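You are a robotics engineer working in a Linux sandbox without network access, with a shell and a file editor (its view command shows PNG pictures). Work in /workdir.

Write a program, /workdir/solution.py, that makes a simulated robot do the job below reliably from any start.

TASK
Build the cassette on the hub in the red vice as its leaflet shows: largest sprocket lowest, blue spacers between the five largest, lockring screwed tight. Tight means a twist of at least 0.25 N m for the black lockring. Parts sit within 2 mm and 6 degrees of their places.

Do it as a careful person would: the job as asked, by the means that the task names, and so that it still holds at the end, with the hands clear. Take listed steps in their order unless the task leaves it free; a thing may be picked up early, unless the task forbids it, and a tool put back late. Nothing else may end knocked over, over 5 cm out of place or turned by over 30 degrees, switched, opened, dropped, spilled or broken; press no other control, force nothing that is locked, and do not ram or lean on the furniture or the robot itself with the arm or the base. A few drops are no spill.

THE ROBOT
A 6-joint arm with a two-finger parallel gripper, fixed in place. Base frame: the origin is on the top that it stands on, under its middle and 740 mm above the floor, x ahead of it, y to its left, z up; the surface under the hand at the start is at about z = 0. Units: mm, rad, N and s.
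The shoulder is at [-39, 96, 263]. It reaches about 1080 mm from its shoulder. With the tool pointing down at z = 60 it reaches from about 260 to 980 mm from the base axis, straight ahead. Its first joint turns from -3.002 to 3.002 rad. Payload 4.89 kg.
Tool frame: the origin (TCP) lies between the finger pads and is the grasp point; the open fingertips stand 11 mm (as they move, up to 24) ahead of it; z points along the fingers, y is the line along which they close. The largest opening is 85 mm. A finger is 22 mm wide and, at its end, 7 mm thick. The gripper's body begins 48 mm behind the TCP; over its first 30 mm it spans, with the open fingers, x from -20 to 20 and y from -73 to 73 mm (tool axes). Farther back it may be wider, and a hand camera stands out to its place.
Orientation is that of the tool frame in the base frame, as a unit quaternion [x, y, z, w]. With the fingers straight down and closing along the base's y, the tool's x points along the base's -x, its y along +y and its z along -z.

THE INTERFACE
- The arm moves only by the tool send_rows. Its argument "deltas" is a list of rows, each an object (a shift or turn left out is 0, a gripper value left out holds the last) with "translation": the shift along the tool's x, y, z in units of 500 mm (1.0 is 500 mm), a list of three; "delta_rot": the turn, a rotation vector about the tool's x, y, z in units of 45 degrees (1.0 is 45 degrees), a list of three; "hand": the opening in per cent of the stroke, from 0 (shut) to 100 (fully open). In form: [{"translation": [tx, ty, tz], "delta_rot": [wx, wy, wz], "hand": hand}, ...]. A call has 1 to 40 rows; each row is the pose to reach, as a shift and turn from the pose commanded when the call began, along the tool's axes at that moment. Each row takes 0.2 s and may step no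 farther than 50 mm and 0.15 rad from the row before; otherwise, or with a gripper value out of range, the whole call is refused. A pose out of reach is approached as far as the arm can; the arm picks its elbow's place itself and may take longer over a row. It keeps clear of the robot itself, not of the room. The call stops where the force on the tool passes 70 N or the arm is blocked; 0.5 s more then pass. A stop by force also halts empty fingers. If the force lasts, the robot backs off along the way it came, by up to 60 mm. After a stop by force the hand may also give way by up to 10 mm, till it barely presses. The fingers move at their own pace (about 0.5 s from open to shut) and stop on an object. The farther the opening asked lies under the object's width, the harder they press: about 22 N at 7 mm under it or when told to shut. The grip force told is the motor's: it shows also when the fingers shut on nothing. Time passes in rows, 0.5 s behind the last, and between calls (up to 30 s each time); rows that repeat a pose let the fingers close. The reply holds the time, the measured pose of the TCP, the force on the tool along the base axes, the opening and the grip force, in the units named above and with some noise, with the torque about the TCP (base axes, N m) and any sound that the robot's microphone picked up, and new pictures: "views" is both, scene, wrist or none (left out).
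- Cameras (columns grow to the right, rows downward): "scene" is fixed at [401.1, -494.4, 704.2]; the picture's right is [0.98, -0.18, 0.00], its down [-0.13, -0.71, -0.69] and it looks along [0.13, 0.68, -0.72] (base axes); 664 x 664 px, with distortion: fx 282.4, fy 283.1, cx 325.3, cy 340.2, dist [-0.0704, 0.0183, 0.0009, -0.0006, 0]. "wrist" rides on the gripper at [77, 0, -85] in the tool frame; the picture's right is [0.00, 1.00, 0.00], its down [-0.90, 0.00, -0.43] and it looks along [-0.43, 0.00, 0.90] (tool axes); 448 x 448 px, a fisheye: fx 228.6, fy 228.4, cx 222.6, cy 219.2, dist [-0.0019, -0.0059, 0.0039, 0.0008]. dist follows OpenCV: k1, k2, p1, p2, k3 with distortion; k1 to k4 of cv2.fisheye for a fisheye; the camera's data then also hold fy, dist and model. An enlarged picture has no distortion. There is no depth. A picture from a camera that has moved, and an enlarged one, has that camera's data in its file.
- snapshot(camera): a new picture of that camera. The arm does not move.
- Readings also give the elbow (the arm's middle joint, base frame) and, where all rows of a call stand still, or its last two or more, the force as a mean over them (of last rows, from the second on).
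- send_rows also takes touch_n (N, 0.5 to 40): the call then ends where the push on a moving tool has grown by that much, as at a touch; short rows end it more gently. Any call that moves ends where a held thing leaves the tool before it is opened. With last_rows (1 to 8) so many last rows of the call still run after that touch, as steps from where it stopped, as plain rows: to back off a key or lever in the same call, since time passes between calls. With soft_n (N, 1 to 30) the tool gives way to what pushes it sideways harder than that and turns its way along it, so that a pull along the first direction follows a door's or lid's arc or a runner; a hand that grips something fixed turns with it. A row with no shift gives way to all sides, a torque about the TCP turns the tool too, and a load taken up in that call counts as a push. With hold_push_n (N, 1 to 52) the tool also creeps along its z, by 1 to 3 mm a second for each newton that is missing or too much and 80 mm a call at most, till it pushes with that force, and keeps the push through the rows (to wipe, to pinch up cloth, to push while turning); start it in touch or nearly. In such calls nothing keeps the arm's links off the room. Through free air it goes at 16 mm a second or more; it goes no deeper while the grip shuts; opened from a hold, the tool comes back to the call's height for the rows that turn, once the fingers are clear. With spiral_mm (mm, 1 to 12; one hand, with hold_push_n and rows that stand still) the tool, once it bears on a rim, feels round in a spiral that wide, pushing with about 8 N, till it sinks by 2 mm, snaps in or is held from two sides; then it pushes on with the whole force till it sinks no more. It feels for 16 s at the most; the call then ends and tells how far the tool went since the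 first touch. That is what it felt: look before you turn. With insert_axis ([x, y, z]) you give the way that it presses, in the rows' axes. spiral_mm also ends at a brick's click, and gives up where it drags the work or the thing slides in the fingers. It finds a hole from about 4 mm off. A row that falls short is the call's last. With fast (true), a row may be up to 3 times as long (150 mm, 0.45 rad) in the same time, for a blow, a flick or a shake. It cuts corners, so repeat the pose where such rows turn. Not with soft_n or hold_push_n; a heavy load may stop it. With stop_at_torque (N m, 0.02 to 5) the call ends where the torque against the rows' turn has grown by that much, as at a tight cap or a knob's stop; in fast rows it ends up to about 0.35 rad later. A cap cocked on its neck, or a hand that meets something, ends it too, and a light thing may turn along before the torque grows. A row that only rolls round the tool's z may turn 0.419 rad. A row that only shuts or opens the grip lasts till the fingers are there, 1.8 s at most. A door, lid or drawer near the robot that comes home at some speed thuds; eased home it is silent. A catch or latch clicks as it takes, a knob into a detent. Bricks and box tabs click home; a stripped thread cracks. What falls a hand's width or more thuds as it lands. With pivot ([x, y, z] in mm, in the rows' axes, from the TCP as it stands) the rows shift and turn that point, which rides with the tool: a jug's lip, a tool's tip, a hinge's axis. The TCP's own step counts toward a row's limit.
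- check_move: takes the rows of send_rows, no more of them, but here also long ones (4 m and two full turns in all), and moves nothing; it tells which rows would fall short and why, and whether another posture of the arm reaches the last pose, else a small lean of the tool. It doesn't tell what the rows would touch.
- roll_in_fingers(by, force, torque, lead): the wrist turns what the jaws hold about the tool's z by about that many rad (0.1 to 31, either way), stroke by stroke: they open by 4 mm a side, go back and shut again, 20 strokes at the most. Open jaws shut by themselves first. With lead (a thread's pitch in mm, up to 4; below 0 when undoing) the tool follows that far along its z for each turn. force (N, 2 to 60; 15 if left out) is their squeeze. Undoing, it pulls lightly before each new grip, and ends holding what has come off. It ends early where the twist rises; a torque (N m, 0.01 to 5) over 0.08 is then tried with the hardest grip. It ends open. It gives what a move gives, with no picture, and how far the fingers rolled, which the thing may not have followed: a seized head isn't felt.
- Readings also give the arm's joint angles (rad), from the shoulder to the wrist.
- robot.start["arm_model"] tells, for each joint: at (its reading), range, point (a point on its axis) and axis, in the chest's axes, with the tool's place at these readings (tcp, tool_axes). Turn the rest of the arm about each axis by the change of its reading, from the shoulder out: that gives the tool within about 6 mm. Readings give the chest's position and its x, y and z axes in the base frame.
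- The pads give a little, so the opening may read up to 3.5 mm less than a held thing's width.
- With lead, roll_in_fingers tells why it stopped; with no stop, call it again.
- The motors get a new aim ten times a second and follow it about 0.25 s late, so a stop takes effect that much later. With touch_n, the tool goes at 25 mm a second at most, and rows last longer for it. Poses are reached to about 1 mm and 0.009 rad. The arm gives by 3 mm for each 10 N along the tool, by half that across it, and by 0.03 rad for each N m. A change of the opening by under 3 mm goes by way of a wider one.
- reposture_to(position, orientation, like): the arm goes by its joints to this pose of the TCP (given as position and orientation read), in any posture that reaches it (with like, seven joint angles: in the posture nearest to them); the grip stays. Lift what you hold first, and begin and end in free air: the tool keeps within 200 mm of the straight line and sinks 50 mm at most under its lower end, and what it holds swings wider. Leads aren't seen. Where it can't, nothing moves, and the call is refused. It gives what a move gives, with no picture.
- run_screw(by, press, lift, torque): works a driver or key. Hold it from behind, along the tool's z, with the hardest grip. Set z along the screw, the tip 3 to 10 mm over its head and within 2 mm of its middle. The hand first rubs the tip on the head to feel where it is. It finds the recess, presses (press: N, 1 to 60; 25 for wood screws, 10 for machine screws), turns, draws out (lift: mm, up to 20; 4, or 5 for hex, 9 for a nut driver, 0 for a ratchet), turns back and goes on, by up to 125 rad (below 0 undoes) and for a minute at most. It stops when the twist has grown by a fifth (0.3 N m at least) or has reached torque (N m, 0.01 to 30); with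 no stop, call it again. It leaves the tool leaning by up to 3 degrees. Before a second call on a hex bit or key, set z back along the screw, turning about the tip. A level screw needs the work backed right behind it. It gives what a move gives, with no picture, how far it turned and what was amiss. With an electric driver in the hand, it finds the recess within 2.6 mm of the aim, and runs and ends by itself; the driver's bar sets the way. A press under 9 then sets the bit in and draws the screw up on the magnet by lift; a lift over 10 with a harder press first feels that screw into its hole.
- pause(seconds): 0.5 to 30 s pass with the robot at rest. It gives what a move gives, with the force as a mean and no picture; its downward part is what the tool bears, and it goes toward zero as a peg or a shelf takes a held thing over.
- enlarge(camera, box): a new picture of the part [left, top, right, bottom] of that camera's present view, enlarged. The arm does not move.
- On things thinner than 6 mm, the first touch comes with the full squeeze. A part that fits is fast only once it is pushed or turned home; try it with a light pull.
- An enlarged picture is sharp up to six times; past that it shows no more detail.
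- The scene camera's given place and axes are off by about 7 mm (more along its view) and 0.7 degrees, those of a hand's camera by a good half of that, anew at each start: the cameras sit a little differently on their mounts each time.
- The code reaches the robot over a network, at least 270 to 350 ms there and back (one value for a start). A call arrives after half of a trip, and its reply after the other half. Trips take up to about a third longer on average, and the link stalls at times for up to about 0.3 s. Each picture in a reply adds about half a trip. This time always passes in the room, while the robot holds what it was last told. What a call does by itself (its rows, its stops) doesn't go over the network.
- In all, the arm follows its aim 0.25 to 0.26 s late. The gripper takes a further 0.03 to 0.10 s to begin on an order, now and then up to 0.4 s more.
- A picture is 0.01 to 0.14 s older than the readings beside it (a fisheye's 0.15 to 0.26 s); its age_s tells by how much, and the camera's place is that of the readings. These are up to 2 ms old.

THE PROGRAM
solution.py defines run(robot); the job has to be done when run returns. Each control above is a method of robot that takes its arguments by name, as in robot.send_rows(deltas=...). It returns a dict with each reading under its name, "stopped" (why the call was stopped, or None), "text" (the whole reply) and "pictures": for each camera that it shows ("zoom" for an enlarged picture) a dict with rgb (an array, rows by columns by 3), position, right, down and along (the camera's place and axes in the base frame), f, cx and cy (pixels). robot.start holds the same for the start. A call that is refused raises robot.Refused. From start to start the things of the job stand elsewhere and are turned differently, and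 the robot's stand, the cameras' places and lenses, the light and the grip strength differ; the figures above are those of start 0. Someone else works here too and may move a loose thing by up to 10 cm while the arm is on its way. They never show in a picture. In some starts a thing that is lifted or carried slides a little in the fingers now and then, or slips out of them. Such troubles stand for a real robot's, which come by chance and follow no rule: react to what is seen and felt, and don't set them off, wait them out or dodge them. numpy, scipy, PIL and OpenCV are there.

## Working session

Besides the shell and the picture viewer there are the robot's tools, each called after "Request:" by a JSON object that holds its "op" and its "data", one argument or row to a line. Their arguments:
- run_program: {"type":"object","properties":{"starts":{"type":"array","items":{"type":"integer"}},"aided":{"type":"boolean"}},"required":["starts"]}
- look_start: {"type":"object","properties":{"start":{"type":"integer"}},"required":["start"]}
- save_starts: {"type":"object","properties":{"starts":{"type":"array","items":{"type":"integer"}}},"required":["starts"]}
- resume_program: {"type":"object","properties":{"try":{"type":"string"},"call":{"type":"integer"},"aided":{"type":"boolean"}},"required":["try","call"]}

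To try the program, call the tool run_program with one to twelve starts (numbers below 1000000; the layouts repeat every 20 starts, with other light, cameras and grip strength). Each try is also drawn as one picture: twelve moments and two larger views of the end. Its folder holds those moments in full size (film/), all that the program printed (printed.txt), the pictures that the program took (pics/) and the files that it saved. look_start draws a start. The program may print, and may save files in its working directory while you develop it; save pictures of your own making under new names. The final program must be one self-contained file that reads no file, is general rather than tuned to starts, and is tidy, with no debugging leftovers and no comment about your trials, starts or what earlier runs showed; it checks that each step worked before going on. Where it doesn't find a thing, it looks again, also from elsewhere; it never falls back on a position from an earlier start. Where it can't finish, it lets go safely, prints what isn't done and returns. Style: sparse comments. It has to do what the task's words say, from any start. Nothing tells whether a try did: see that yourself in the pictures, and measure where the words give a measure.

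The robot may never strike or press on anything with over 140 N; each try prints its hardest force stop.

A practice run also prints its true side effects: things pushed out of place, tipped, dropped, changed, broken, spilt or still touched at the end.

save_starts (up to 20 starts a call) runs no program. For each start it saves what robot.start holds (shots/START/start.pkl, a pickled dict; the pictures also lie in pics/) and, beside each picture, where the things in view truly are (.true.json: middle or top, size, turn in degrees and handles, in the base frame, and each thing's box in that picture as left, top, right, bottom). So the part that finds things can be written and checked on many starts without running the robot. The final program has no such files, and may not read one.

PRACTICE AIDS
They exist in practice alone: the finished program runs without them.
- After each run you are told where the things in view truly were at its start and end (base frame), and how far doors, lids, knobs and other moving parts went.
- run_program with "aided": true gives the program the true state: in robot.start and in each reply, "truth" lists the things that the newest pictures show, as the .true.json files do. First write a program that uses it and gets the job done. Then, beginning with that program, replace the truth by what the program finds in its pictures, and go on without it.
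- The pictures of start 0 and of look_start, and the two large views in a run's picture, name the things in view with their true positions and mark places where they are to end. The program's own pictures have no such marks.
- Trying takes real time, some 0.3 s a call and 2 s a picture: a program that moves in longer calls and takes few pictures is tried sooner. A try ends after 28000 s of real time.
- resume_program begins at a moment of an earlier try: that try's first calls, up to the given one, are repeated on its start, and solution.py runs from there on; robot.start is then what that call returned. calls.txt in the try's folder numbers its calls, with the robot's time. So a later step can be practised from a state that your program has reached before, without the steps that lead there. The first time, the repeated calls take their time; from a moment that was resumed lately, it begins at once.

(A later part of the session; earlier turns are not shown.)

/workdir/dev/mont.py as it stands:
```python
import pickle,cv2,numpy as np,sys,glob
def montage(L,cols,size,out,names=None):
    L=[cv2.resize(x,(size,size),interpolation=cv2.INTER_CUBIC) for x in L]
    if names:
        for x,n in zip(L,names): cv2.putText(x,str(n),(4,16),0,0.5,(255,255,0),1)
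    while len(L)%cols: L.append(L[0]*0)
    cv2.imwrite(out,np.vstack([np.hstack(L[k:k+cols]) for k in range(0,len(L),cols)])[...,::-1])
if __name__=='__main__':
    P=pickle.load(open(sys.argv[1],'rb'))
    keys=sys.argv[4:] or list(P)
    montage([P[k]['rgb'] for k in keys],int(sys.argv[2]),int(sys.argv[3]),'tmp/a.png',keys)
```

```bash
cd /workdir; cmp solution.py tmp/clean_041.py && echo same; for d in runs/041_start*; do echo "$d: $(cat $d/printed.txt | tr '\n' '|')"; done; ls runs/041_start4000 runs/041_start4000/film; tail -5 runs/041_start4000/calls.txt; tail -5 runs/041_start4005/calls.txt
```

```text
same
runs/041_start4000: The cassette is built and its lockring is tight.|
runs/041_start4001: The cassette is built and its lockring is tight.|
runs/041_start4002: The cassette is built and its lockring is tight.|
runs/041_start4003: The cassette is built and its lockring is tight.|
runs/041_start4004: The cassette is built and its lockring is tight.|
runs/041_start4005: The cassette is built and its lockring is tight.|
runs/041_start4006: The cassette is built and its lockring is tight.|
runs/041_start4007: The cassette is built and its lockring is tight.|
runs/041_start4008: The cassette is built and its lockring is tight.|
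runs/041_start4009: The cassette is built and its lockring is tight.|
runs/041_start4010: The cassette is built and its lockring is tight.|
runs/041_start4011: The cassette is built and its lockring is tight.|
runs/041_start4000:
calls.txt
film
film.png
pics
printed.txt
solution.py

runs/041_start4000/film:
00_0s.png
01_23s.png
02_55s.png
03_81s.png
04_103s.png
05_130s.png
06_176s.png
07_222s.png
08_274s.png
09_342s.png
10_426s.png
11_585s.png
274 525.7 s send_rows
275 527.0 s send_rows
276 582.9 s roll_in_fingers
277 583.2 s enlarge
278 584.8 s send_rows
290 631.6 s send_rows
291 632.9 s send_rows
292 653.7 s roll_in_fingers
293 654.1 s enlarge
294 655.6 s send_rows
```

View /workdir/runs/041_start4005/film.png

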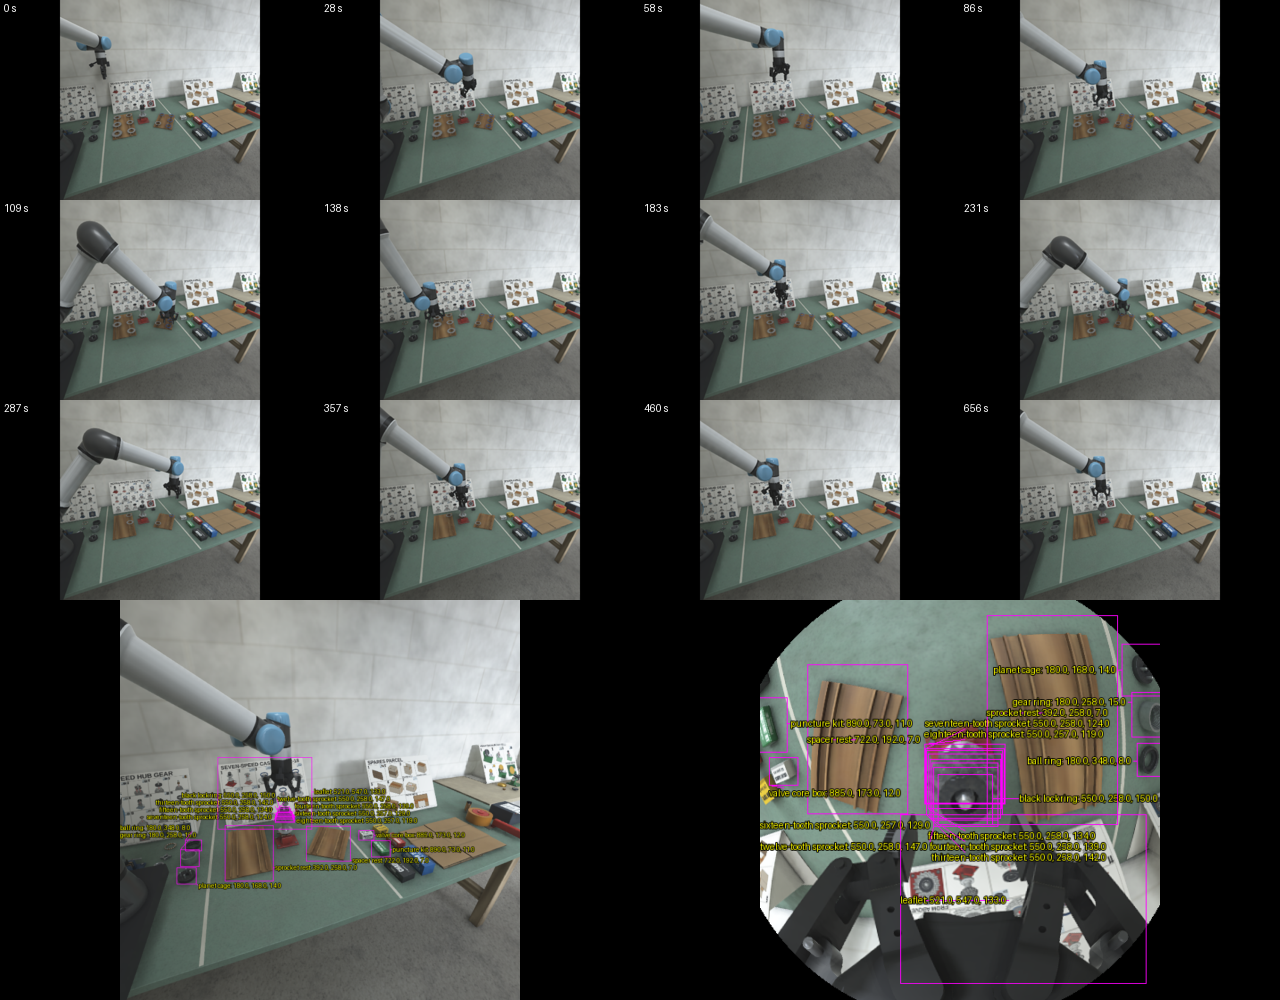

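```bash
cd /workdir; for d in runs/041_start*; do echo "$d: $(grep -n roll_in $d/calls.txt | awk '{printf "%s ", $2}')"; done; tail -32 runs/041_start4005/calls.txt; ls runs/041_start4005/pics | tail -12
```

```text
runs/041_start4000: 490.1 523.0 582.9 
runs/041_start4001: 500.3 542.0 572.0 
runs/041_start4002: 501.2 535.0 574.9 
runs/041_start4003: 509.8 554.3 602.4 
runs/041_start4004: 471.4 504.8 554.1 
runs/041_start4005: 525.0 559.2 629.0 653.7 
runs/041_start4006: 486.0 518.2 559.1 
runs/041_start4007: 543.6 587.7 615.5 
runs/041_start4008: 503.7 537.1 585.2 
runs/041_start4009: 504.9 557.0 576.5 
runs/041_start4010: 509.8 544.0 591.4 
runs/041_start4011: 496.8 529.9 578.3 
263 446.7 s enlarge
264 449.2 s send_rows
265 450.7 s send_rows
266 452.3 s send_rows
267 453.8 s send_rows
268 455.2 s send_rows
269 459.7 s send_rows
270 460.1 s enlarge
271 461.5 s send_rows
272 463.2 s send_rows
273 463.5 s enlarge
274 465.1 s send_rows
275 469.2 s send_rows
276 470.9 s send_rows
277 471.2 s enlarge
278 473.2 s send_rows
279 474.4 s send_rows
280 525.0 s roll_in_fingers
281 525.4 s enlarge
282 527.3 s send_rows
283 528.6 s send_rows
284 559.2 s roll_in_fingers
285 559.6 s enlarge
286 561.0 s send_rows
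287 562.3 s send_rows
288 629.0 s roll_in_fingers
289 629.4 s enlarge
290 631.6 s send_rows
291 632.9 s send_rows
292 653.7 s roll_in_fingers
293 654.1 s enlarge
294 655.6 s send_rows
314_zoom.json
314_zoom.png
318_zoom.json
318_zoom.png
323_zoom.json
323_zoom.png
328_zoom.json
328_zoom.png
333_zoom.json
333_zoom.png
337_zoom.json
337_zoom.png
```

```bash
cd /workdir; python3 - <<'E'
import glob
from PIL import Image, ImageDraw
runs=sorted(glob.glob('runs/041_start*'))
W=320
im=Image.new('RGB',(W*4,W*3))
for i,r in enumerate(runs):
    p=sorted(glob.glob(r+'/pics/*_zoom.png'))[-1]
    t=Image.open(p).convert('RGB').resize((W,W))
    ImageDraw.Draw(t).text((4,4),r[-4:],fill=(255,255,0))
    im.paste(t,(i%4*W,i//4*W))
im.save('tmp/end041.png')
E
```

```text
(no output)
```

View /workdir/tmp/end041.png

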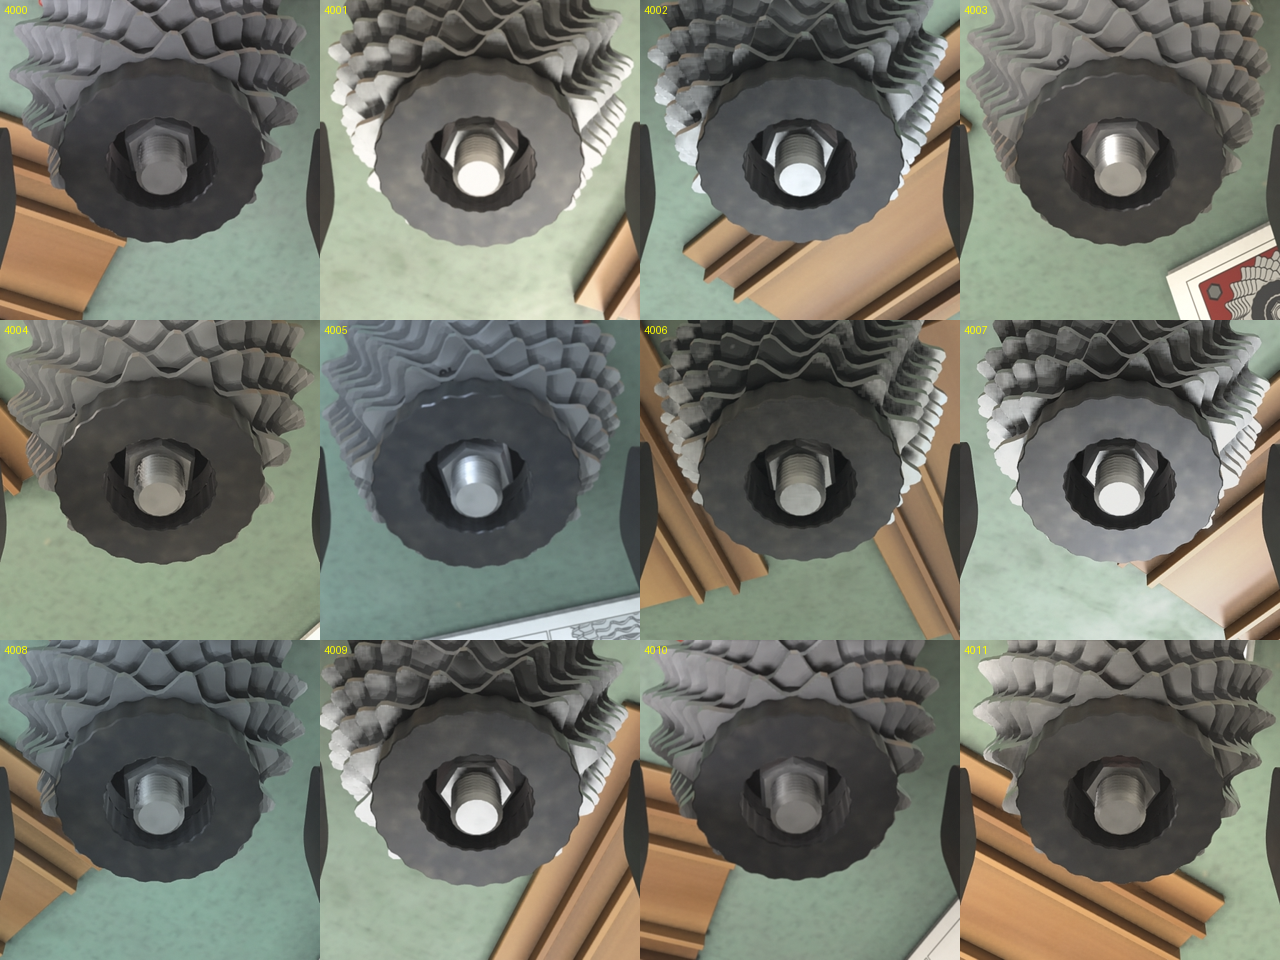

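Request:
{"op": "run_program", "data": {
  "starts": [4012,4013,4014,4015,4016,4017,4018,4019,4032,4034,4036,4038]
}}

```text
start 4012: the program ran to its end; ended at 595 s after 283 calls; force stops 0; side effects: none; picture: runs/042_start4012/film.png
truly, at the start (base frame, mm): eighteen-tooth sprocket middle [282.0, 416.0, 15.0], turned 56.0 degrees; sprocket spacer middle [400.0, 680.0, 15.0], turned 32.0 degrees; seventeen-tooth sprocket middle [195.0, 475.0, 15.0], turned 56.0 degrees; sprocket spacer middle [549.0, 603.0, 15.0], turned 32.0 degrees; sixteen-tooth sprocket middle [109.0, 533.0, 15.0], turned 56.0 degrees; sprocket spacer middle [509.0, 666.0, 15.0], turned 32.0 degrees; fifteen-tooth sprocket middle [338.0, 499.0, 15.0], turned 56.0 degrees; sprocket spacer middle [469.0, 730.0, 15.0], turned 32.0 degrees; fourteen-tooth sprocket middle [251.0, 558.0, 15.0], turned 56.0 degrees; thirteen-tooth sprocket middle [165.0, 615.0, 16.0], turned 56.0 degrees; twelve-tooth sprocket middle [472.0, 566.0, 16.0], turned 32.0 degrees; black lockring middle [352.0, 751.0, 7.0], turned 70.0 degrees; sprocket rest middle [223.0, 516.0, 7.0], turned 56.0 degrees
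truly, at the end (base frame, mm): eighteen-tooth sprocket middle [276.0, 642.0, 119.0], turned 45.0 degrees; seventeen-tooth sprocket middle [277.0, 642.0, 124.0], turned 45.0 degrees; sixteen-tooth sprocket middle [277.0, 642.0, 129.0], turned 45.0 degrees; fifteen-tooth sprocket middle [277.0, 642.0, 134.0], turned 46.0 degrees; fourteen-tooth sprocket middle [277.0, 642.0, 139.0], turned 45.0 degrees; thirteen-tooth sprocket middle [277.0, 642.0, 142.0], turned 45.0 degrees; twelve-tooth sprocket middle [277.0, 642.0, 147.0], turned 45.0 degrees; black lockring middle [277.0, 642.0, 150.0], turned -35.0 degrees; sprocket rest middle [223.0, 516.0, 7.0], turned 56.0 degrees; spacer rest middle [473.0, 643.0, 7.0], turned 32.0 degrees; leaflet middle [61.0, 829.0, 133.0], turned 43.0 degrees; valve core box middle [574.0, 819.0, 12.0], turned 40.0 degrees; gear ring middle [15.0, 380.0, 15.0], turned 45.0 degrees; ball ring middle [-49.0, 444.0, 8.0], turned 45.0 degrees; planet cage middle [79.0, 316.0, 14.0], turned 45.0 degrees; puncture kit middle [648.0, 751.0, 11.0], turned 131.0 degrees
The cassette is built and its lockring is tight.

start 4013: the program ran to its end; ended at 583 s after 282 calls; force stops 0; side effects: none; picture: runs/042_start4013/film.png
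truly, at the start (base frame, mm): eighteen-tooth sprocket middle [439.0, 63.0, 15.0], turned 15.0 degrees; sprocket spacer middle [810.0, 254.0, 15.0], turned -29.0 degrees; seventeen-tooth sprocket middle [411.0, 164.0, 15.0], turned 15.0 degrees; sprocket spacer middle [815.0, 86.0, 15.0], turned -29.0 degrees; sixteen-tooth sprocket middle [385.0, 264.0, 15.0], turned 15.0 degrees; sprocket spacer middle [851.0, 152.0, 15.0], turned -29.0 degrees; fifteen-tooth sprocket middle [535.0, 89.0, 15.0], turned 15.0 degrees; sprocket spacer middle [887.0, 218.0, 15.0], turned -29.0 degrees; fourteen-tooth sprocket middle [508.0, 190.0, 15.0], turned 15.0 degrees; thirteen-tooth sprocket middle [481.0, 290.0, 16.0], turned 15.0 degrees; twelve-tooth sprocket middle [745.0, 135.0, 16.0], turned -29.0 degrees; black lockring middle [877.0, 339.0, 7.0], turned 10.0 degrees; ball ring middle [280.0, 348.0, 8.0], turned 0.0 degrees; large ball cage middle [185.0, 383.0, 3.0], turned 0.0 degrees; leaflet middle [75.0, 542.0, 133.0], turned 0.0 degrees; gear ring middle [280.0, 258.0, 15.0], turned 0.0 degrees
truly, at the end (base frame, mm): eighteen-tooth sprocket middle [650.0, 258.0, 119.0], turned 0.0 degrees; seventeen-tooth sprocket middle [650.0, 258.0, 124.0], turned 0.0 degrees; sixteen-tooth sprocket middle [650.0, 258.0, 129.0], turned 0.0 degrees; fifteen-tooth sprocket middle [650.0, 258.0, 134.0], turned 0.0 degrees; fourteen-tooth sprocket middle [650.0, 258.0, 139.0], turned 0.0 degrees; thirteen-tooth sprocket middle [650.0, 257.0, 142.0], turned 0.0 degrees; twelve-tooth sprocket middle [650.0, 257.0, 147.0], turned 0.0 degrees; black lockring middle [650.0, 258.0, 150.0], turned -84.0 degrees; spacer rest middle [814.0, 172.0, 7.0], turned -29.0 degrees; sprocket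 rest middle [460.0, 177.0, 7.0], turned 15.0 degrees; leaflet middle [568.0, 535.0, 133.0], turned -1.0 degrees; valve core box middle [985.0, 173.0, 12.0], turned -5.0 degrees; gear ring middle [280.0, 258.0, 15.0], turned 0.0 degrees; ball ring middle [280.0, 348.0, 8.0], turned 0.0 degrees; planet cage middle [280.0, 168.0, 14.0], turned 0.0 degrees; puncture kit middle [990.0, 73.0, 11.0], turned 86.0 degrees
The cassette is built and its lockring is tight.

start 4014: the program ran to its end; ended at 1036 s after 405 calls; force stops 0; side effects: none; picture: runs/042_start4014/film.png
truly, at the start (base frame, mm): eighteen-tooth sprocket middle [357.0, 153.0, 15.0], turned -6.0 degrees; sprocket spacer middle [707.0, 296.0, 16.0], turned -21.0 degrees; seventeen-tooth sprocket middle [367.0, 258.0, 15.0], turned -6.0 degrees; sprocket spacer middle [736.0, 130.0, 16.0], turned -21.0 degrees; sixteen-tooth sprocket middle [377.0, 360.0, 15.0], turned -6.0 degrees; sprocket spacer middle [762.0, 200.0, 16.0], turned -21.0 degrees; fifteen-tooth sprocket middle [456.0, 143.0, 15.0], turned -6.0 degrees; sprocket spacer middle [789.0, 270.0, 16.0], turned -21.0 degrees; fourteen-tooth sprocket middle [467.0, 248.0, 15.0], turned -6.0 degrees; thirteen-tooth sprocket middle [477.0, 350.0, 16.0], turned -6.0 degrees; twelve-tooth sprocket middle [660.0, 170.0, 16.0], turned -21.0 degrees; black lockring middle [624.0, 393.0, 7.0], turned -112.0 degrees; ball ring middle [230.0, 348.0, 8.0], turned 0.0 degrees; leaflet middle [25.0, 542.0, 133.0], turned 0.0 degrees; gear ring middle [230.0, 258.0, 15.0], turned 0.0 degrees; large ball cage middle [135.0, 383.0, 3.0], turned 0.0 degrees
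truly, at the end (base frame, mm): eighteen-tooth sprocket middle [600.0, 258.0, 119.0], turned -1.0 degrees; seventeen-tooth sprocket middle [600.0, 258.0, 124.0], turned 0.0 degrees; sixteen-tooth sprocket middle [600.0, 258.0, 129.0], turned 1.0 degrees; fifteen-tooth sprocket middle [600.0, 258.0, 134.0], turned -2.0 degrees; fourteen-tooth sprocket middle [600.0, 258.0, 139.0], turned 0.0 degrees; thirteen-tooth sprocket middle [600.0, 258.0, 142.0], turned 0.0 degrees; twelve-tooth sprocket middle [600.0, 258.0, 147.0], turned 0.0 degrees; black lockring middle [600.0, 258.0, 150.0], turned 68.0 degrees; spacer rest middle [722.0, 215.0, 7.0], turned -21.0 degrees; sprocket rest middle [417.0, 253.0, 7.0], turned -6.0 degrees; leaflet middle [617.0, 548.0, 133.0], turned 1.0 degrees; valve core box middle [935.0, 173.0, 12.0], turned -5.0 degrees; gear ring middle [230.0, 258.0, 15.0], turned 0.0 degrees; ball ring middle [230.0, 348.0, 8.0], turned 0.0 degrees; planet cage middle [230.0, 168.0, 14.0], turned 0.0 degrees; puncture kit middle [940.0, 73.0, 11.0], turned 86.0 degrees
Trying the lockring again: it slipped out.
Trying the lockring again: it slipped out.
Trying the lockring again: it lay upside down.
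Trying the lockring again: it slipped out.
The cassette is built and its lockring is tight.

start 4015: the program ran to its end; ended at 556 s after 277 calls; force stops 0; side effects: none; picture: runs/042_start4015/film.png
truly, at the start (base frame, mm): eighteen-tooth sprocket middle [396.0, 96.0, 15.0], turned 11.0 degrees; sprocket spacer middle [719.0, 292.0, 16.0], turned -7.0 degrees; seventeen-tooth sprocket middle [375.0, 199.0, 15.0], turned 11.0 degrees; sprocket spacer middle [787.0, 138.0, 16.0], turned -7.0 degrees; sixteen-tooth sprocket middle [354.0, 300.0, 15.0], turned 11.0 degrees; sprocket spacer middle [796.0, 212.0, 16.0], turned -7.0 degrees; fifteen-tooth sprocket middle [494.0, 116.0, 15.0], turned 11.0 degrees; sprocket spacer middle [804.0, 287.0, 16.0], turned -7.0 degrees; fourteen-tooth sprocket middle [473.0, 219.0, 15.0], turned 11.0 degrees; thirteen-tooth sprocket middle [452.0, 320.0, 16.0], turned 11.0 degrees; twelve-tooth sprocket middle [704.0, 158.0, 16.0], turned -7.0 degrees; black lockring middle [679.0, 380.0, 7.0], turned 9.0 degrees; leaflet middle [556.0, 541.0, 133.0], turned 0.0 degrees; sprocket rest middle [424.0, 209.0, 7.0], turned 11.0 degrees; ball ring middle [230.0, 348.0, 8.0], turned 0.0 degrees; gear ring middle [230.0, 258.0, 15.0], turned 0.0 degrees
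truly, at the end (base frame, mm): eighteen-tooth sprocket middle [600.0, 258.0, 119.0], turned 0.0 degrees; seventeen-tooth sprocket middle [600.0, 258.0, 124.0], turned 0.0 degrees; sixteen-tooth sprocket middle [600.0, 258.0, 129.0], turned 0.0 degrees; fifteen-tooth sprocket middle [600.0, 258.0, 134.0], turned 0.0 degrees; fourteen-tooth sprocket middle [600.0, 258.0, 139.0], turned 0.0 degrees; thirteen-tooth sprocket middle [600.0, 258.0, 142.0], turned 0.0 degrees; twelve-tooth sprocket middle [600.0, 258.0, 147.0], turned 0.0 degrees; black lockring middle [600.0, 258.0, 150.0], turned -145.0 degrees; spacer rest middle [753.0, 217.0, 7.0], turned -7.0 degrees; sprocket rest middle [424.0, 209.0, 7.0], turned 11.0 degrees; leaflet middle [556.0, 541.0, 133.0], turned 0.0 degrees; valve core box middle [935.0, 173.0, 12.0], turned -5.0 degrees; gear ring middle [230.0, 258.0, 15.0], turned 0.0 degrees; ball ring middle [230.0, 348.0, 8.0], turned 0.0 degrees; planet cage middle [230.0, 168.0, 14.0], turned 0.0 degrees; puncture kit middle [940.0, 73.0, 11.0], turned 86.0 degrees
The cassette is built and its lockring is tight.

start 4016: the program ran to its end; ended at 609 s after 290 calls; force stops 0; side effects: none; picture: runs/042_start4016/film.png
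truly, at the start (base frame, mm): eighteen-tooth sprocket middle [281.0, 399.0, 15.0], turned 64.0 degrees; sprocket spacer middle [351.0, 703.0, 15.0], turned 52.0 degrees; seventeen-tooth sprocket middle [186.0, 445.0, 15.0], turned 64.0 degrees; sprocket spacer middle [517.0, 681.0, 15.0], turned 52.0 degrees; sixteen-tooth sprocket middle [94.0, 490.0, 15.0], turned 64.0 degrees; sprocket spacer middle [458.0, 727.0, 15.0], turned 52.0 degrees; fifteen-tooth sprocket middle [324.0, 489.0, 15.0], turned 64.0 degrees; sprocket spacer middle [399.0, 773.0, 15.0], turned 52.0 degrees; fourteen-tooth sprocket middle [230.0, 535.0, 15.0], turned 64.0 degrees; thirteen-tooth sprocket middle [137.0, 580.0, 16.0], turned 64.0 degrees; twelve-tooth sprocket middle [457.0, 620.0, 16.0], turned 52.0 degrees; black lockring middle [276.0, 778.0, 7.0], turned 63.0 degrees; leaflet middle [-330.0, 436.0, 133.0], turned 45.0 degrees; ball ring middle [-49.0, 444.0, 8.0], turned 45.0 degrees; large ball cage middle [-140.0, 401.0, 3.0], turned 45.0 degrees; sliding clutch middle [-87.0, 348.0, 4.0], turned 45.0 degrees
truly, at the end (base frame, mm): eighteen-tooth sprocket middle [276.0, 642.0, 119.0], turned 45.0 degrees; seventeen-tooth sprocket middle [277.0, 641.0, 124.0], turned 45.0 degrees; sixteen-tooth sprocket middle [277.0, 642.0, 129.0], turned 45.0 degrees; fifteen-tooth sprocket middle [277.0, 642.0, 134.0], turned 45.0 degrees; fourteen-tooth sprocket middle [277.0, 642.0, 139.0], turned 44.0 degrees; thirteen-tooth sprocket middle [277.0, 642.0, 142.0], turned 45.0 degrees; twelve-tooth sprocket middle [277.0, 642.0, 147.0], turned 44.0 degrees; black lockring middle [277.0, 642.0, 150.0], turned -48.0 degrees; spacer rest middle [432.0, 693.0, 7.0], turned 52.0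 degrees; sprocket rest middle [208.0, 490.0, 7.0], turned 64.0 degrees; leaflet middle [105.0, 878.0, 133.0], turned 46.0 degrees; valve core box middle [574.0, 819.0, 12.0], turned 40.0 degrees; gear ring middle [15.0, 380.0, 15.0], turned 45.0 degrees; ball ring middle [-49.0, 444.0, 8.0], turned 45.0 degrees; planet cage middle [79.0, 316.0, 14.0], turned 45.0 degrees; puncture kit middle [648.0, 751.0, 11.0], turned 131.0 degrees
The cassette is built and its lockring is tight.

start 4017: the program ran to its end; ended at 581 s after 279 calls; force stops 0; side effects: none; picture: runs/042_start4017/film.png
truly, at the start (base frame, mm): eighteen-tooth sprocket middle [392.0, 110.0, 15.0], turned 10.0 degrees; sprocket spacer middle [736.0, 226.0, 16.0], turned -19.0 degrees; seventeen-tooth sprocket middle [373.0, 213.0, 15.0], turned 10.0 degrees; sprocket spacer middle [769.0, 61.0, 16.0], turned -19.0 degrees; sixteen-tooth sprocket middle [354.0, 314.0, 15.0], turned 10.0 degrees; sprocket spacer middle [793.0, 132.0, 16.0], turned -19.0 degrees; fifteen-tooth sprocket middle [490.0, 128.0, 15.0], turned 10.0 degrees; sprocket spacer middle [818.0, 203.0, 16.0], turned -19.0 degrees; fourteen-tooth sprocket middle [471.0, 231.0, 15.0], turned 10.0 degrees; thirteen-tooth sprocket middle [453.0, 332.0, 16.0], turned 10.0 degrees; twelve-tooth sprocket middle [692.0, 98.0, 16.0], turned -19.0 degrees; black lockring middle [809.0, 368.0, 7.0], turned -30.0 degrees; leaflet middle [516.0, 543.0, 133.0], turned -1.0 degrees
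truly, at the end (base frame, mm): eighteen-tooth sprocket middle [599.0, 259.0, 119.0], turned 0.0 degrees; seventeen-tooth sprocket middle [599.0, 258.0, 124.0], turned 0.0 degrees; sixteen-tooth sprocket middle [598.0, 258.0, 129.0], turned 1.0 degrees; fifteen-tooth sprocket middle [598.0, 258.0, 134.0], turned 0.0 degrees; fourteen-tooth sprocket middle [599.0, 258.0, 139.0], turned 0.0 degrees; thirteen-tooth sprocket middle [599.0, 258.0, 142.0], turned 0.0 degrees; twelve-tooth sprocket middle [599.0, 259.0, 147.0], turned 0.0 degrees; black lockring middle [599.0, 258.0, 150.0], turned 173.0 degrees; sprocket rest middle [422.0, 222.0, 7.0], turned 10.0 degrees; spacer rest middle [753.0, 146.0, 7.0], turned -19.0 degrees; leaflet middle [516.0, 543.0, 133.0], turned -1.0 degrees; valve core box middle [934.0, 173.0, 12.0], turned -5.0 degrees; gear ring middle [229.0, 258.0, 15.0], turned 0.0 degrees; ball ring middle [229.0, 348.0, 8.0], turned 0.0 degrees; planet cage middle [229.0, 168.0, 14.0], turned 0.0 degrees; puncture kit middle [939.0, 73.0, 11.0], turned 86.0 degrees
The cassette is built and its lockring is tight.

start 4018: the program ran to its end; ended at 589 s after 279 calls; force stops 0; side effects: none; picture: runs/042_start4018/film.png
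truly, at the start (base frame, mm): eighteen-tooth sprocket middle [371.0, 121.0, 15.0], turned 15.0 degrees; sprocket spacer middle [650.0, 197.0, 15.0], turned -8.0 degrees; seventeen-tooth sprocket middle [344.0, 223.0, 15.0], turned 15.0 degrees; sprocket spacer middle [715.0, 42.0, 15.0], turned -8.0 degrees; sixteen-tooth sprocket middle [318.0, 323.0, 15.0], turned 15.0 degrees; sprocket spacer middle [725.0, 116.0, 15.0], turned -8.0 degrees; fifteen-tooth sprocket middle [467.0, 147.0, 15.0], turned 15.0 degrees; sprocket spacer middle [735.0, 190.0, 15.0], turned -8.0 degrees; fourteen-tooth sprocket middle [441.0, 248.0, 15.0], turned 15.0 degrees; thirteen-tooth sprocket middle [415.0, 348.0, 16.0], turned 15.0 degrees; twelve-tooth sprocket middle [632.0, 63.0, 16.0], turned -8.0 degrees; black lockring middle [692.0, 307.0, 7.0], turned -32.0 degrees; sprocket rest middle [392.0, 236.0, 7.0], turned 15.0 degrees
truly, at the end (base frame, mm): eighteen-tooth sprocket middle [550.0, 257.0, 119.0], turned 0.0 degrees; seventeen-tooth sprocket middle [550.0, 258.0, 124.0], turned 0.0 degrees; sixteen-tooth sprocket middle [550.0, 258.0, 129.0], turned -1.0 degrees; fifteen-tooth sprocket middle [550.0, 258.0, 134.0], turned 0.0 degrees; fourteen-tooth sprocket middle [550.0, 258.0, 139.0], turned -1.0 degrees; thirteen-tooth sprocket middle [550.0, 258.0, 142.0], turned 1.0 degrees; twelve-tooth sprocket middle [550.0, 258.0, 147.0], turned -1.0 degrees; black lockring middle [550.0, 258.0, 150.0], turned 160.0 degrees; sprocket rest middle [392.0, 236.0, 7.0], turned 15.0 degrees; spacer rest middle [683.0, 122.0, 7.0], turned -8.0 degrees; leaflet middle [550.0, 526.0, 133.0], turned -1.0 degrees; valve core box middle [885.0, 173.0, 12.0], turned -5.0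 degrees; gear ring middle [180.0, 258.0, 15.0], turned 0.0 degrees; ball ring middle [180.0, 348.0, 8.0], turned 0.0 degrees; planet cage middle [180.0, 168.0, 14.0], turned 0.0 degrees; puncture kit middle [890.0, 73.0, 11.0], turned 86.0 degrees
The cassette is built and its lockring is tight.

start 4019: the program ran to its end; ended at 1102 s after 459 calls; force stops 0; side effects: none; picture: runs/042_start4019/film.png
truly, at the start (base frame, mm): eighteen-tooth sprocket middle [178.0, 416.0, 15.0], turned 31.0 degrees; sprocket spacer middle [383.0, 666.0, 15.0], turned 65.0 degrees; seventeen-tooth sprocket middle [124.0, 506.0, 15.0], turned 31.0 degrees; sprocket spacer middle [550.0, 681.0, 15.0], turned 65.0 degrees; sixteen-tooth sprocket middle [70.0, 594.0, 15.0], turned 31.0 degrees; sprocket spacer middle [482.0, 713.0, 15.0], turned 65.0 degrees; fifteen-tooth sprocket middle [264.0, 468.0, 15.0], turned 31.0 degrees; sprocket spacer middle [415.0, 745.0, 15.0], turned 65.0 degrees; fourteen-tooth sprocket middle [209.0, 558.0, 15.0], turned 31.0 degrees; thirteen-tooth sprocket middle [156.0, 646.0, 16.0], turned 31.0 degrees; twelve-tooth sprocket middle [505.0, 608.0, 16.0], turned 65.0 degrees; black lockring middle [310.0, 871.0, 7.0], turned 57.0 degrees
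truly, at the end (base frame, mm): eighteen-tooth sprocket middle [277.0, 642.0, 119.0], turned 45.0 degrees; seventeen-tooth sprocket middle [277.0, 642.0, 124.0], turned 44.0 degrees; sixteen-tooth sprocket middle [277.0, 642.0, 129.0], turned 43.0 degrees; fifteen-tooth sprocket middle [277.0, 642.0, 134.0], turned 43.0 degrees; fourteen-tooth sprocket middle [277.0, 642.0, 138.0], turned 44.0 degrees; thirteen-tooth sprocket middle [277.0, 642.0, 142.0], turned 45.0 degrees; twelve-tooth sprocket middle [277.0, 642.0, 147.0], turned 43.0 degrees; black lockring middle [277.0, 642.0, 150.0], turned 156.0 degrees; sprocket rest middle [166.0, 532.0, 7.0], turned 31.0 degrees; spacer rest middle [463.0, 676.0, 7.0], turned 64.0 degrees; leaflet middle [117.0, 883.0, 133.0], turned 45.0 degrees; valve core box middle [574.0, 819.0, 12.0], turned 40.0 degrees; gear ring middle [15.0, 380.0, 15.0], turned 45.0 degrees; ball ring middle [-48.0, 444.0, 8.0], turned 45.0 degrees; planet cage middle [79.0, 317.0, 14.0], turned 45.0 degrees; puncture kit middle [648.0, 752.0, 11.0], turned 131.0 degrees
Trying the spacer again: it slipped out.
Trying the spacer again: the fingers did not get hold of it.
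Trying the spacer again: the fingers did not get hold of it.
Trying the spacer again: the fingers did not get hold of it.
Trying the spacer again: the way to it is blocked.
Trying the spacer again: the fingers did not get hold of it.
Trying the spacer again: the way to it is blocked.
Trying the spacer again: the fingers did not get hold of it.
The cassette is built and its lockring is tight.

start 4032: the program ran to its end; ended at 770 s after 380 calls; force stops 0; side effects: none; picture: runs/042_start4032/film.png
truly, at the start (base frame, mm): eighteen-tooth sprocket middle [282.0, 416.0, 15.0], turned 56.0 degrees; sprocket spacer middle [400.0, 680.0, 15.0], turned 32.0 degrees; seventeen-tooth sprocket middle [195.0, 475.0, 15.0], turned 56.0 degrees; sprocket spacer middle [549.0, 603.0, 15.0], turned 32.0 degrees; sixteen-tooth sprocket middle [109.0, 533.0, 15.0], turned 56.0 degrees; sprocket spacer middle [509.0, 666.0, 15.0], turned 32.0 degrees; fifteen-tooth sprocket middle [338.0, 499.0, 15.0], turned 56.0 degrees; sprocket spacer middle [469.0, 730.0, 15.0], turned 32.0 degrees; fourteen-tooth sprocket middle [251.0, 558.0, 15.0], turned 56.0 degrees; thirteen-tooth sprocket middle [165.0, 616.0, 16.0], turned 56.0 degrees; twelve-tooth sprocket middle [472.0, 566.0, 16.0], turned 32.0 degrees; black lockring middle [352.0, 751.0, 7.0], turned 70.0 degrees
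truly, at the end (base frame, mm): eighteen-tooth sprocket middle [277.0, 642.0, 119.0], turned 45.0 degrees; seventeen-tooth sprocket middle [276.0, 642.0, 124.0], turned 45.0 degrees; sixteen-tooth sprocket middle [276.0, 642.0, 129.0], turned 45.0 degrees; fifteen-tooth sprocket middle [277.0, 642.0, 134.0], turned 45.0 degrees; fourteen-tooth sprocket middle [248.0, 554.0, 15.0], turned 55.0 degrees; thirteen-tooth sprocket middle [163.0, 613.0, 16.0], turned 55.0 degrees; twelve-tooth sprocket middle [472.0, 566.0, 16.0], turned 32.0 degrees; black lockring middle [352.0, 751.0, 7.0], turned 70.0 degrees; sprocket rest middle [219.0, 513.0, 7.0], turned 55.0 degrees; spacer rest middle [473.0, 644.0, 7.0], turned 32.0 degrees; leaflet middle [61.0, 829.0, 133.0], turned 44.0 degrees; valve core box middle [573.0, 819.0, 12.0], turned 40.0 degrees; gear ring middle [15.0, 380.0, 15.0], turned 45.0 degrees; ball ring middle [-49.0, 444.0, 8.0], turned 45.0 degrees; planet cage middle [79.0, 316.0, 14.0], turned 45.0 degrees; puncture kit middle [648.0, 752.0, 11.0], turned 131.0 degrees
Trying the spacer again: it slipped out.
Trying the spacer again: the fingers did not get hold of it.
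Trying the spacer again: it slipped out.
Trying the spacer again: the fingers did not get hold of it.
Trying the spacer again: it slipped out.
Trying the spacer again: the fingers did not get hold of it.
Trying the spacer again: the fingers did not get hold of it.
Trying the spacer again: the fingers did not get hold of it.
Trying the spacer again: the fingers did not get hold of it.
Trying the spacer again: the fingers did not get hold of it.
Stopped: the spacer could not be fitted. Not fitted: spacer, 14-tooth sprocket, 13-tooth sprocket, 12-tooth sprocket, lockring

start 4034: the program ran to its end; ended at 654 s after 303 calls; force stops 0; side effects: none; picture: runs/042_start4034/film.png
truly, at the start (base frame, mm): eighteen-tooth sprocket middle [355.0, 153.0, 15.0], turned -6.0 degrees; sprocket spacer middle [706.0, 296.0, 16.0], turned -21.0 degrees; seventeen-tooth sprocket middle [366.0, 258.0, 15.0], turned -6.0 degrees; sprocket spacer middle [734.0, 131.0, 16.0], turned -21.0 degrees; sixteen-tooth sprocket middle [376.0, 360.0, 15.0], turned -6.0 degrees; sprocket spacer middle [761.0, 201.0, 16.0], turned -21.0 degrees; fifteen-tooth sprocket middle [455.0, 144.0, 15.0], turned -6.0 degrees; sprocket spacer middle [787.0, 271.0, 16.0], turned -21.0 degrees; fourteen-tooth sprocket middle [465.0, 248.0, 15.0], turned -6.0 degrees; thirteen-tooth sprocket middle [475.0, 351.0, 16.0], turned -6.0 degrees; twelve-tooth sprocket middle [658.0, 170.0, 16.0], turned -21.0 degrees; black lockring middle [623.0, 394.0, 7.0], turned -112.0 degrees; spacer rest middle [721.0, 216.0, 7.0], turned -21.0 degrees
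truly, at the end (base frame, mm): eighteen-tooth sprocket middle [599.0, 258.0, 119.0], turned 0.0 degrees; seventeen-tooth sprocket middle [599.0, 258.0, 124.0], turned -1.0 degrees; sixteen-tooth sprocket middle [599.0, 258.0, 129.0], turned 0.0 degrees; fifteen-tooth sprocket middle [598.0, 258.0, 134.0], turned 0.0 degrees; fourteen-tooth sprocket middle [598.0, 258.0, 139.0], turned 0.0 degrees; thirteen-tooth sprocket middle [598.0, 258.0, 142.0], turned 0.0 degrees; twelve-tooth sprocket middle [599.0, 258.0, 147.0], turned 0.0 degrees; black lockring middle [599.0, 258.0, 150.0], turned 171.0 degrees; spacer rest middle [721.0, 216.0, 7.0], turned -21.0 degrees; sprocket rest middle [416.0, 253.0, 7.0], turned -6.0 degrees; leaflet middle [615.0, 548.0, 133.0], turned 1.0 degrees; valve core box middle [934.0, 173.0, 12.0], turned -5.0 degrees; gear ring middle [229.0, 258.0, 15.0], turned 0.0 degrees; ball ring middle [229.0, 348.0, 8.0], turned 0.0 degrees; planet cage middle [229.0, 168.0, 14.0], turned 0.0 degrees; puncture kit middle [939.0, 73.0, 11.0], turned 86.0 degrees
The cassette is built and its lockring is tight.

start 4036: the program ran to its end; ended at 609 s after 288 calls; force stops 0; side effects: none; picture: runs/042_start4036/film.png
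truly, at the start (base frame, mm): eighteen-tooth sprocket middle [281.0, 399.0, 15.0], turned 64.0 degrees; sprocket spacer middle [351.0, 703.0, 15.0], turned 52.0 degrees; seventeen-tooth sprocket middle [186.0, 445.0, 15.0], turned 64.0 degrees; sprocket spacer middle [517.0, 681.0, 15.0], turned 52.0 degrees; sixteen-tooth sprocket middle [94.0, 490.0, 15.0], turned 64.0 degrees; sprocket spacer middle [458.0, 727.0, 15.0], turned 52.0 degrees; fifteen-tooth sprocket middle [324.0, 489.0, 15.0], turned 64.0 degrees; sprocket spacer middle [399.0, 773.0, 15.0], turned 52.0 degrees; fourteen-tooth sprocket middle [230.0, 535.0, 15.0], turned 64.0 degrees; thirteen-tooth sprocket middle [137.0, 580.0, 16.0], turned 64.0 degrees; twelve-tooth sprocket middle [457.0, 620.0, 16.0], turned 52.0 degrees; black lockring middle [276.0, 778.0, 7.0], turned 63.0 degrees; sprocket rest middle [208.0, 490.0, 7.0], turned 64.0 degrees; gear ring middle [15.0, 380.0, 15.0], turned 45.0 degrees; ball ring middle [-49.0, 444.0, 8.0], turned 45.0 degrees; planet cage middle [79.0, 316.0, 14.0], turned 45.0 degrees
truly, at the end (base frame, mm): eighteen-tooth sprocket middle [277.0, 642.0, 119.0], turned 45.0 degrees; seventeen-tooth sprocket middle [276.0, 642.0, 124.0], turned 45.0 degrees; sixteen-tooth sprocket middle [277.0, 642.0, 129.0], turned 45.0 degrees; fifteen-tooth sprocket middle [277.0, 642.0, 134.0], turned 45.0 degrees; fourteen-tooth sprocket middle [277.0, 642.0, 139.0], turned 44.0 degrees; thirteen-tooth sprocket middle [276.0, 642.0, 142.0], turned 45.0 degrees; twelve-tooth sprocket middle [276.0, 642.0, 147.0], turned 45.0 degrees; black lockring middle [277.0, 642.0, 150.0], turned -143.0 degrees; spacer rest middle [432.0, 693.0, 7.0], turned 52.0 degrees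; sprocket rest middle [208.0, 490.0, 7.0], turned 64.0 degrees; leaflet middle [105.0, 878.0, 133.0], turned 46.0 degrees; valve core box middle [574.0, 819.0, 12.0], turned 40.0 degrees; gear ring middle [15.0, 380.0, 15.0], turned 45.0 degrees; ball ring middle [-49.0, 444.0, 8.0], turned 45.0 degrees; planet cage middle [79.0, 316.0, 14.0], turned 45.0 degrees; puncture kit middle [648.0, 751.0, 11.0], turned 131.0 degrees
The cassette is built and its lockring is tight.

start 4038: the program ran to its end; ended at 581 s after 281 calls; force stops 0; side effects: none; picture: runs/042_start4038/film.png
truly, at the start (base frame, mm): eighteen-tooth sprocket middle [371.0, 122.0, 15.0], turned 15.0 degrees; sprocket spacer middle [650.0, 197.0, 15.0], turned -8.0 degrees; seventeen-tooth sprocket middle [344.0, 223.0, 15.0], turned 15.0 degrees; sprocket spacer middle [715.0, 42.0, 15.0], turned -8.0 degrees; sixteen-tooth sprocket middle [318.0, 323.0, 15.0], turned 15.0 degrees; sprocket spacer middle [725.0, 116.0, 15.0], turned -8.0 degrees; fifteen-tooth sprocket middle [467.0, 147.0, 15.0], turned 15.0 degrees; sprocket spacer middle [735.0, 191.0, 15.0], turned -8.0 degrees; fourteen-tooth sprocket middle [441.0, 249.0, 15.0], turned 15.0 degrees; thirteen-tooth sprocket middle [414.0, 348.0, 16.0], turned 15.0 degrees; twelve-tooth sprocket middle [632.0, 63.0, 16.0], turned -8.0 degrees; black lockring middle [692.0, 307.0, 7.0], turned -32.0 degrees; ball ring middle [180.0, 348.0, 8.0], turned 0.0 degrees; leaflet middle [-25.0, 542.0, 133.0], turned 0.0 degrees; large ball cage middle [85.0, 383.0, 3.0], turned 0.0 degrees; leaflet middle [550.0, 526.0, 133.0], turned -1.0 degrees
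truly, at the end (base frame, mm): eighteen-tooth sprocket middle [550.0, 258.0, 119.0], turned 0.0 degrees; seventeen-tooth sprocket middle [550.0, 258.0, 124.0], turned 0.0 degrees; sixteen-tooth sprocket middle [550.0, 258.0, 129.0], turned -1.0 degrees; fifteen-tooth sprocket middle [550.0, 258.0, 134.0], turned -1.0 degrees; fourteen-tooth sprocket middle [550.0, 258.0, 139.0], turned -1.0 degrees; thirteen-tooth sprocket middle [550.0, 258.0, 142.0], turned -1.0 degrees; twelve-tooth sprocket middle [550.0, 258.0, 147.0], turned -1.0 degrees; black lockring middle [550.0, 258.0, 150.0], turned 155.0 degrees; sprocket rest middle [392.0, 236.0, 7.0], turned 15.0 degrees; spacer rest middle [683.0, 122.0, 7.0], turned -8.0 degrees; leaflet middle [550.0, 526.0, 133.0], turned -1.0 degrees; valve core box middle [885.0, 173.0, 12.0], turned -5.0 degrees; gear ring middle [180.0, 258.0, 15.0], turned 0.0 degrees; ball ring middle [180.0, 348.0, 8.0], turned 0.0 degrees; planet cage middle [180.0, 168.0, 14.0], turned 0.0 degrees; puncture kit middle [890.0, 73.0, 11.0], turned 86.0 degrees
The cassette is built and its lockring is tight.
```

```bash
cd /workdir; cmp solution.py tmp/clean_041.py && echo same; cat dev/show.py; ls runs/042_start4032/pics | grep png | tr '\n' ' '; echo; sed -n 175,382p runs/042_start4032/calls.txt | awk '{printf "%s:%s:%s ", $1,$2,substr($4,1,4)}'
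```

```text
same
import pickle,sys,cv2,numpy as np
sys.path.insert(0,'/workdir/dev')
from mont import montage
def load(run):
    P=pickle.load(open(f'/workdir/runs/{run}/pics.pkl','rb'))
    for p in P: p['rgb']=cv2.imdecode(np.frombuffer(p['png'],np.uint8),1)
    return P
if __name__=='__main__':
    P=load(sys.argv[1]); ks=[int(k) for k in sys.argv[4:]]
    montage([P[k]['rgb'] for k in ks],int(sys.argv[2]),int(sys.argv[3]),'/workdir/tmp/a.png',ks)
000_scene.png 000_wrist.png 003_zoom.png 007_zoom.png 010_zoom.png 014_zoom.png 017_zoom.png 021_zoom.png 024_zoom.png 028_zoom.png 032_zoom.png 034_zoom.png 035_zoom.png 039_zoom.png 040_zoom.png 044_zoom.png 049_zoom.png 058_zoom.png 061_zoom.png 065_zoom.png 068_zoom.png 073_zoom.png 081_zoom.png 085_zoom.png 089_zoom.png 091_zoom.png 096_zoom.png 104_zoom.png 108_zoom.png 111_zoom.png 114_zoom.png 118_zoom.png 126_zoom.png 130_zoom.png 133_zoom.png 136_zoom.png 140_zoom.png 148_zoom.png 151_zoom.png 155_zoom.png 157_zoom.png 162_zoom.png 171_zoom.png 174_zoom.png 177_zoom.png 179_zoom.png 184_zoom.png 193_zoom.png 196_zoom.png 199_zoom.png 202_zoom.png 206_zoom.png 217_zoom.png 219_zoom.png 222_zoom.png 223_zoom.png 225_zoom.png 226_zoom.png 229_zoom.png 230_zoom.png 232_zoom.png 236_zoom.png 243_zoom.png 245_zoom.png 248_zoom.png 249_zoom.png 251_zoom.png 255_zoom.png 266_zoom.png 268_zoom.png 271_zoom.png 272_zoom.png 274_zoom.png 275_zoom.png 277_zoom.png 278_zoom.png 281_zoom.png 285_zoom.png 294_zoom.png 296_zoom.png 298_zoom.png 299_zoom.png 301_zoom.png 306_zoom.png 316_zoom.png 318_zoom.png 321_zoom.png 322_zoom.png 324_zoom.png 325_zoom.png 327_zoom.png 328_zoom.png 331_zoom.png 335_zoom.png 343_zoom.png 345_zoom.png 348_zoom.png 349_zoom.png 351_zoom.png 355_zoom.png 363_zoom.png 365_zoom.png 368_zoom.png 369_zoom.png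 371_zoom.png 375_zoom.png 383_zoom.png 385_zoom.png 388_zoom.png 389_zoom.png 391_zoom.png 395_zoom.png 403_zoom.png 405_zoom.png 408_zoom.png 409_zoom.png 411_zoom.png 415_zoom.png 423_zoom.png 425_zoom.png 428_zoom.png 429_zoom.png 
175:295.5:send 176:297.4:send 177:299.1:send 178:300.5:send 179:301.9:send 180:305.5:send 181:307.4:send 182:308.4:send 183:309.7:send 184:310.0:enla 185:315.1:send 186:315.5:enla 187:324.0:send 188:324.4:enla 189:325.4:enla 190:330.0:send 191:330.5:enla 192:336.3:enla 193:343.7:send 194:344.2:enla 195:349.2:enla 196:355.9:send 197:356.3:enla 198:357.4:chec 199:359.4:send 200:361.1:send 201:361.4:enla 202:363.3:send 203:364.6:send 204:365.6:send 205:367.3:send 206:369.7:send 207:370.1:enla 208:375.2:send 209:375.6:enla 210:384.1:send 211:384.6:enla 212:385.6:enla 213:391.8:send 214:392.1:enla 215:393.3:chec 216:395.9:send 217:403.2:send 218:403.6:enla 219:405.4:send 220:407.5:send 221:408.5:send 222:410.4:send 223:412.0:send 224:413.7:send 225:415.5:send 226:417.2:send 227:418.9:send 228:419.2:enla 229:424.3:send 230:424.8:enla 231:433.3:send 232:433.6:enla 233:434.6:enla 234:439.2:send 235:439.6:enla 236:443.7:enla 237:451.5:send 238:452.0:enla 239:456.8:enla 240:463.1:send 241:463.5:enla 242:464.8:chec 243:467.7:send 244:469.4:send 245:469.7:enla 246:471.7:send 247:473.5:send 248:474.5:send 249:476.2:send 250:477.8:send 251:479.7:send 252:481.5:send 253:481.9:enla 254:486.9:send 255:487.3:enla 256:495.9:send 257:496.2:enla 258:497.2:enla 259:503.4:send 260:503.7:enla 261:504.8:chec 262:506.9:send 263:508.6:send 264:508.9:enla 265:510.8:send 266:512.5:send 267:513.6:send 268:515.3:send 269:516.7:send 270:518.2:send 271:520.2:send 272:521.8:send 273:525.7:send 274:526.1:enla 275:531.2:send 276:531.5:enla 277:539.9:send 278:540.3:enla 279:541.2:enla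 280:545.9:send 281:546.3:enla 282:551.3:enla 283:559.1:send 284:559.5:enla 285:565.3:enla 286:572.5:send 287:572.9:enla 288:574.0:chec 289:577.7:send 290:579.4:send 291:579.7:enla 292:581.5:send 293:583.4:send 294:584.4:send 295:586.5:send 296:588.1:send 297:589.8:send 298:593.2:send 299:593.6:enla 300:598.7:send 301:599.0:enla 302:607.5:send 303:607.8:enla 304:608.8:enla 305:613.2:send 306:613.5:enla 307:614.6:chec 308:617.7:send 309:619.3:send 310:619.6:enla 311:621.5:send 312:623.2:send 313:624.3:send 314:626.1:send 315:627.7:send 316:629.4:send 317:632.4:send 318:632.8:enla 319:637.8:send 320:638.2:enla 321:646.7:send 322:647.0:enla 323:648.0:enla 324:652.5:send 325:652.9:enla 326:654.0:chec 327:656.8:send 328:658.4:send 329:658.8:enla 330:660.7:send 331:662.5:send 332:663.5:send 333:665.2:send 334:666.8:send 335:668.7:send 336:671.5:send 337:671.8:enla 338:676.9:send 339:677.3:enla 340:685.7:send 341:686.0:enla 342:686.9:enla 343:691.4:send 344:691.8:enla 345:692.9:chec 346:696.6:send 347:698.2:send 348:698.6:enla 349:700.5:send 350:702.0:send 351:703.1:send 352:704.7:send 353:706.4:send 354:708.4:send 355:711.9:send 356:712.2:enla 357:717.3:send 358:717.6:enla 359:726.2:send 360:726.5:enla 361:727.5:enla 362:732.0:send 363:732.3:enla 364:733.2:chec 365:735.1:send 366:742.4:send 367:742.8:enla 368:744.7:send 369:746.2:send 370:747.3:send 371:748.9:send 372:750.5:send 373:752.4:send 374:754.3:send 375:754.6:enla 376:759.7:send 377:760.1:enla 378:768.5:send 379:768.9:enla 380:769.8:enla 
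```

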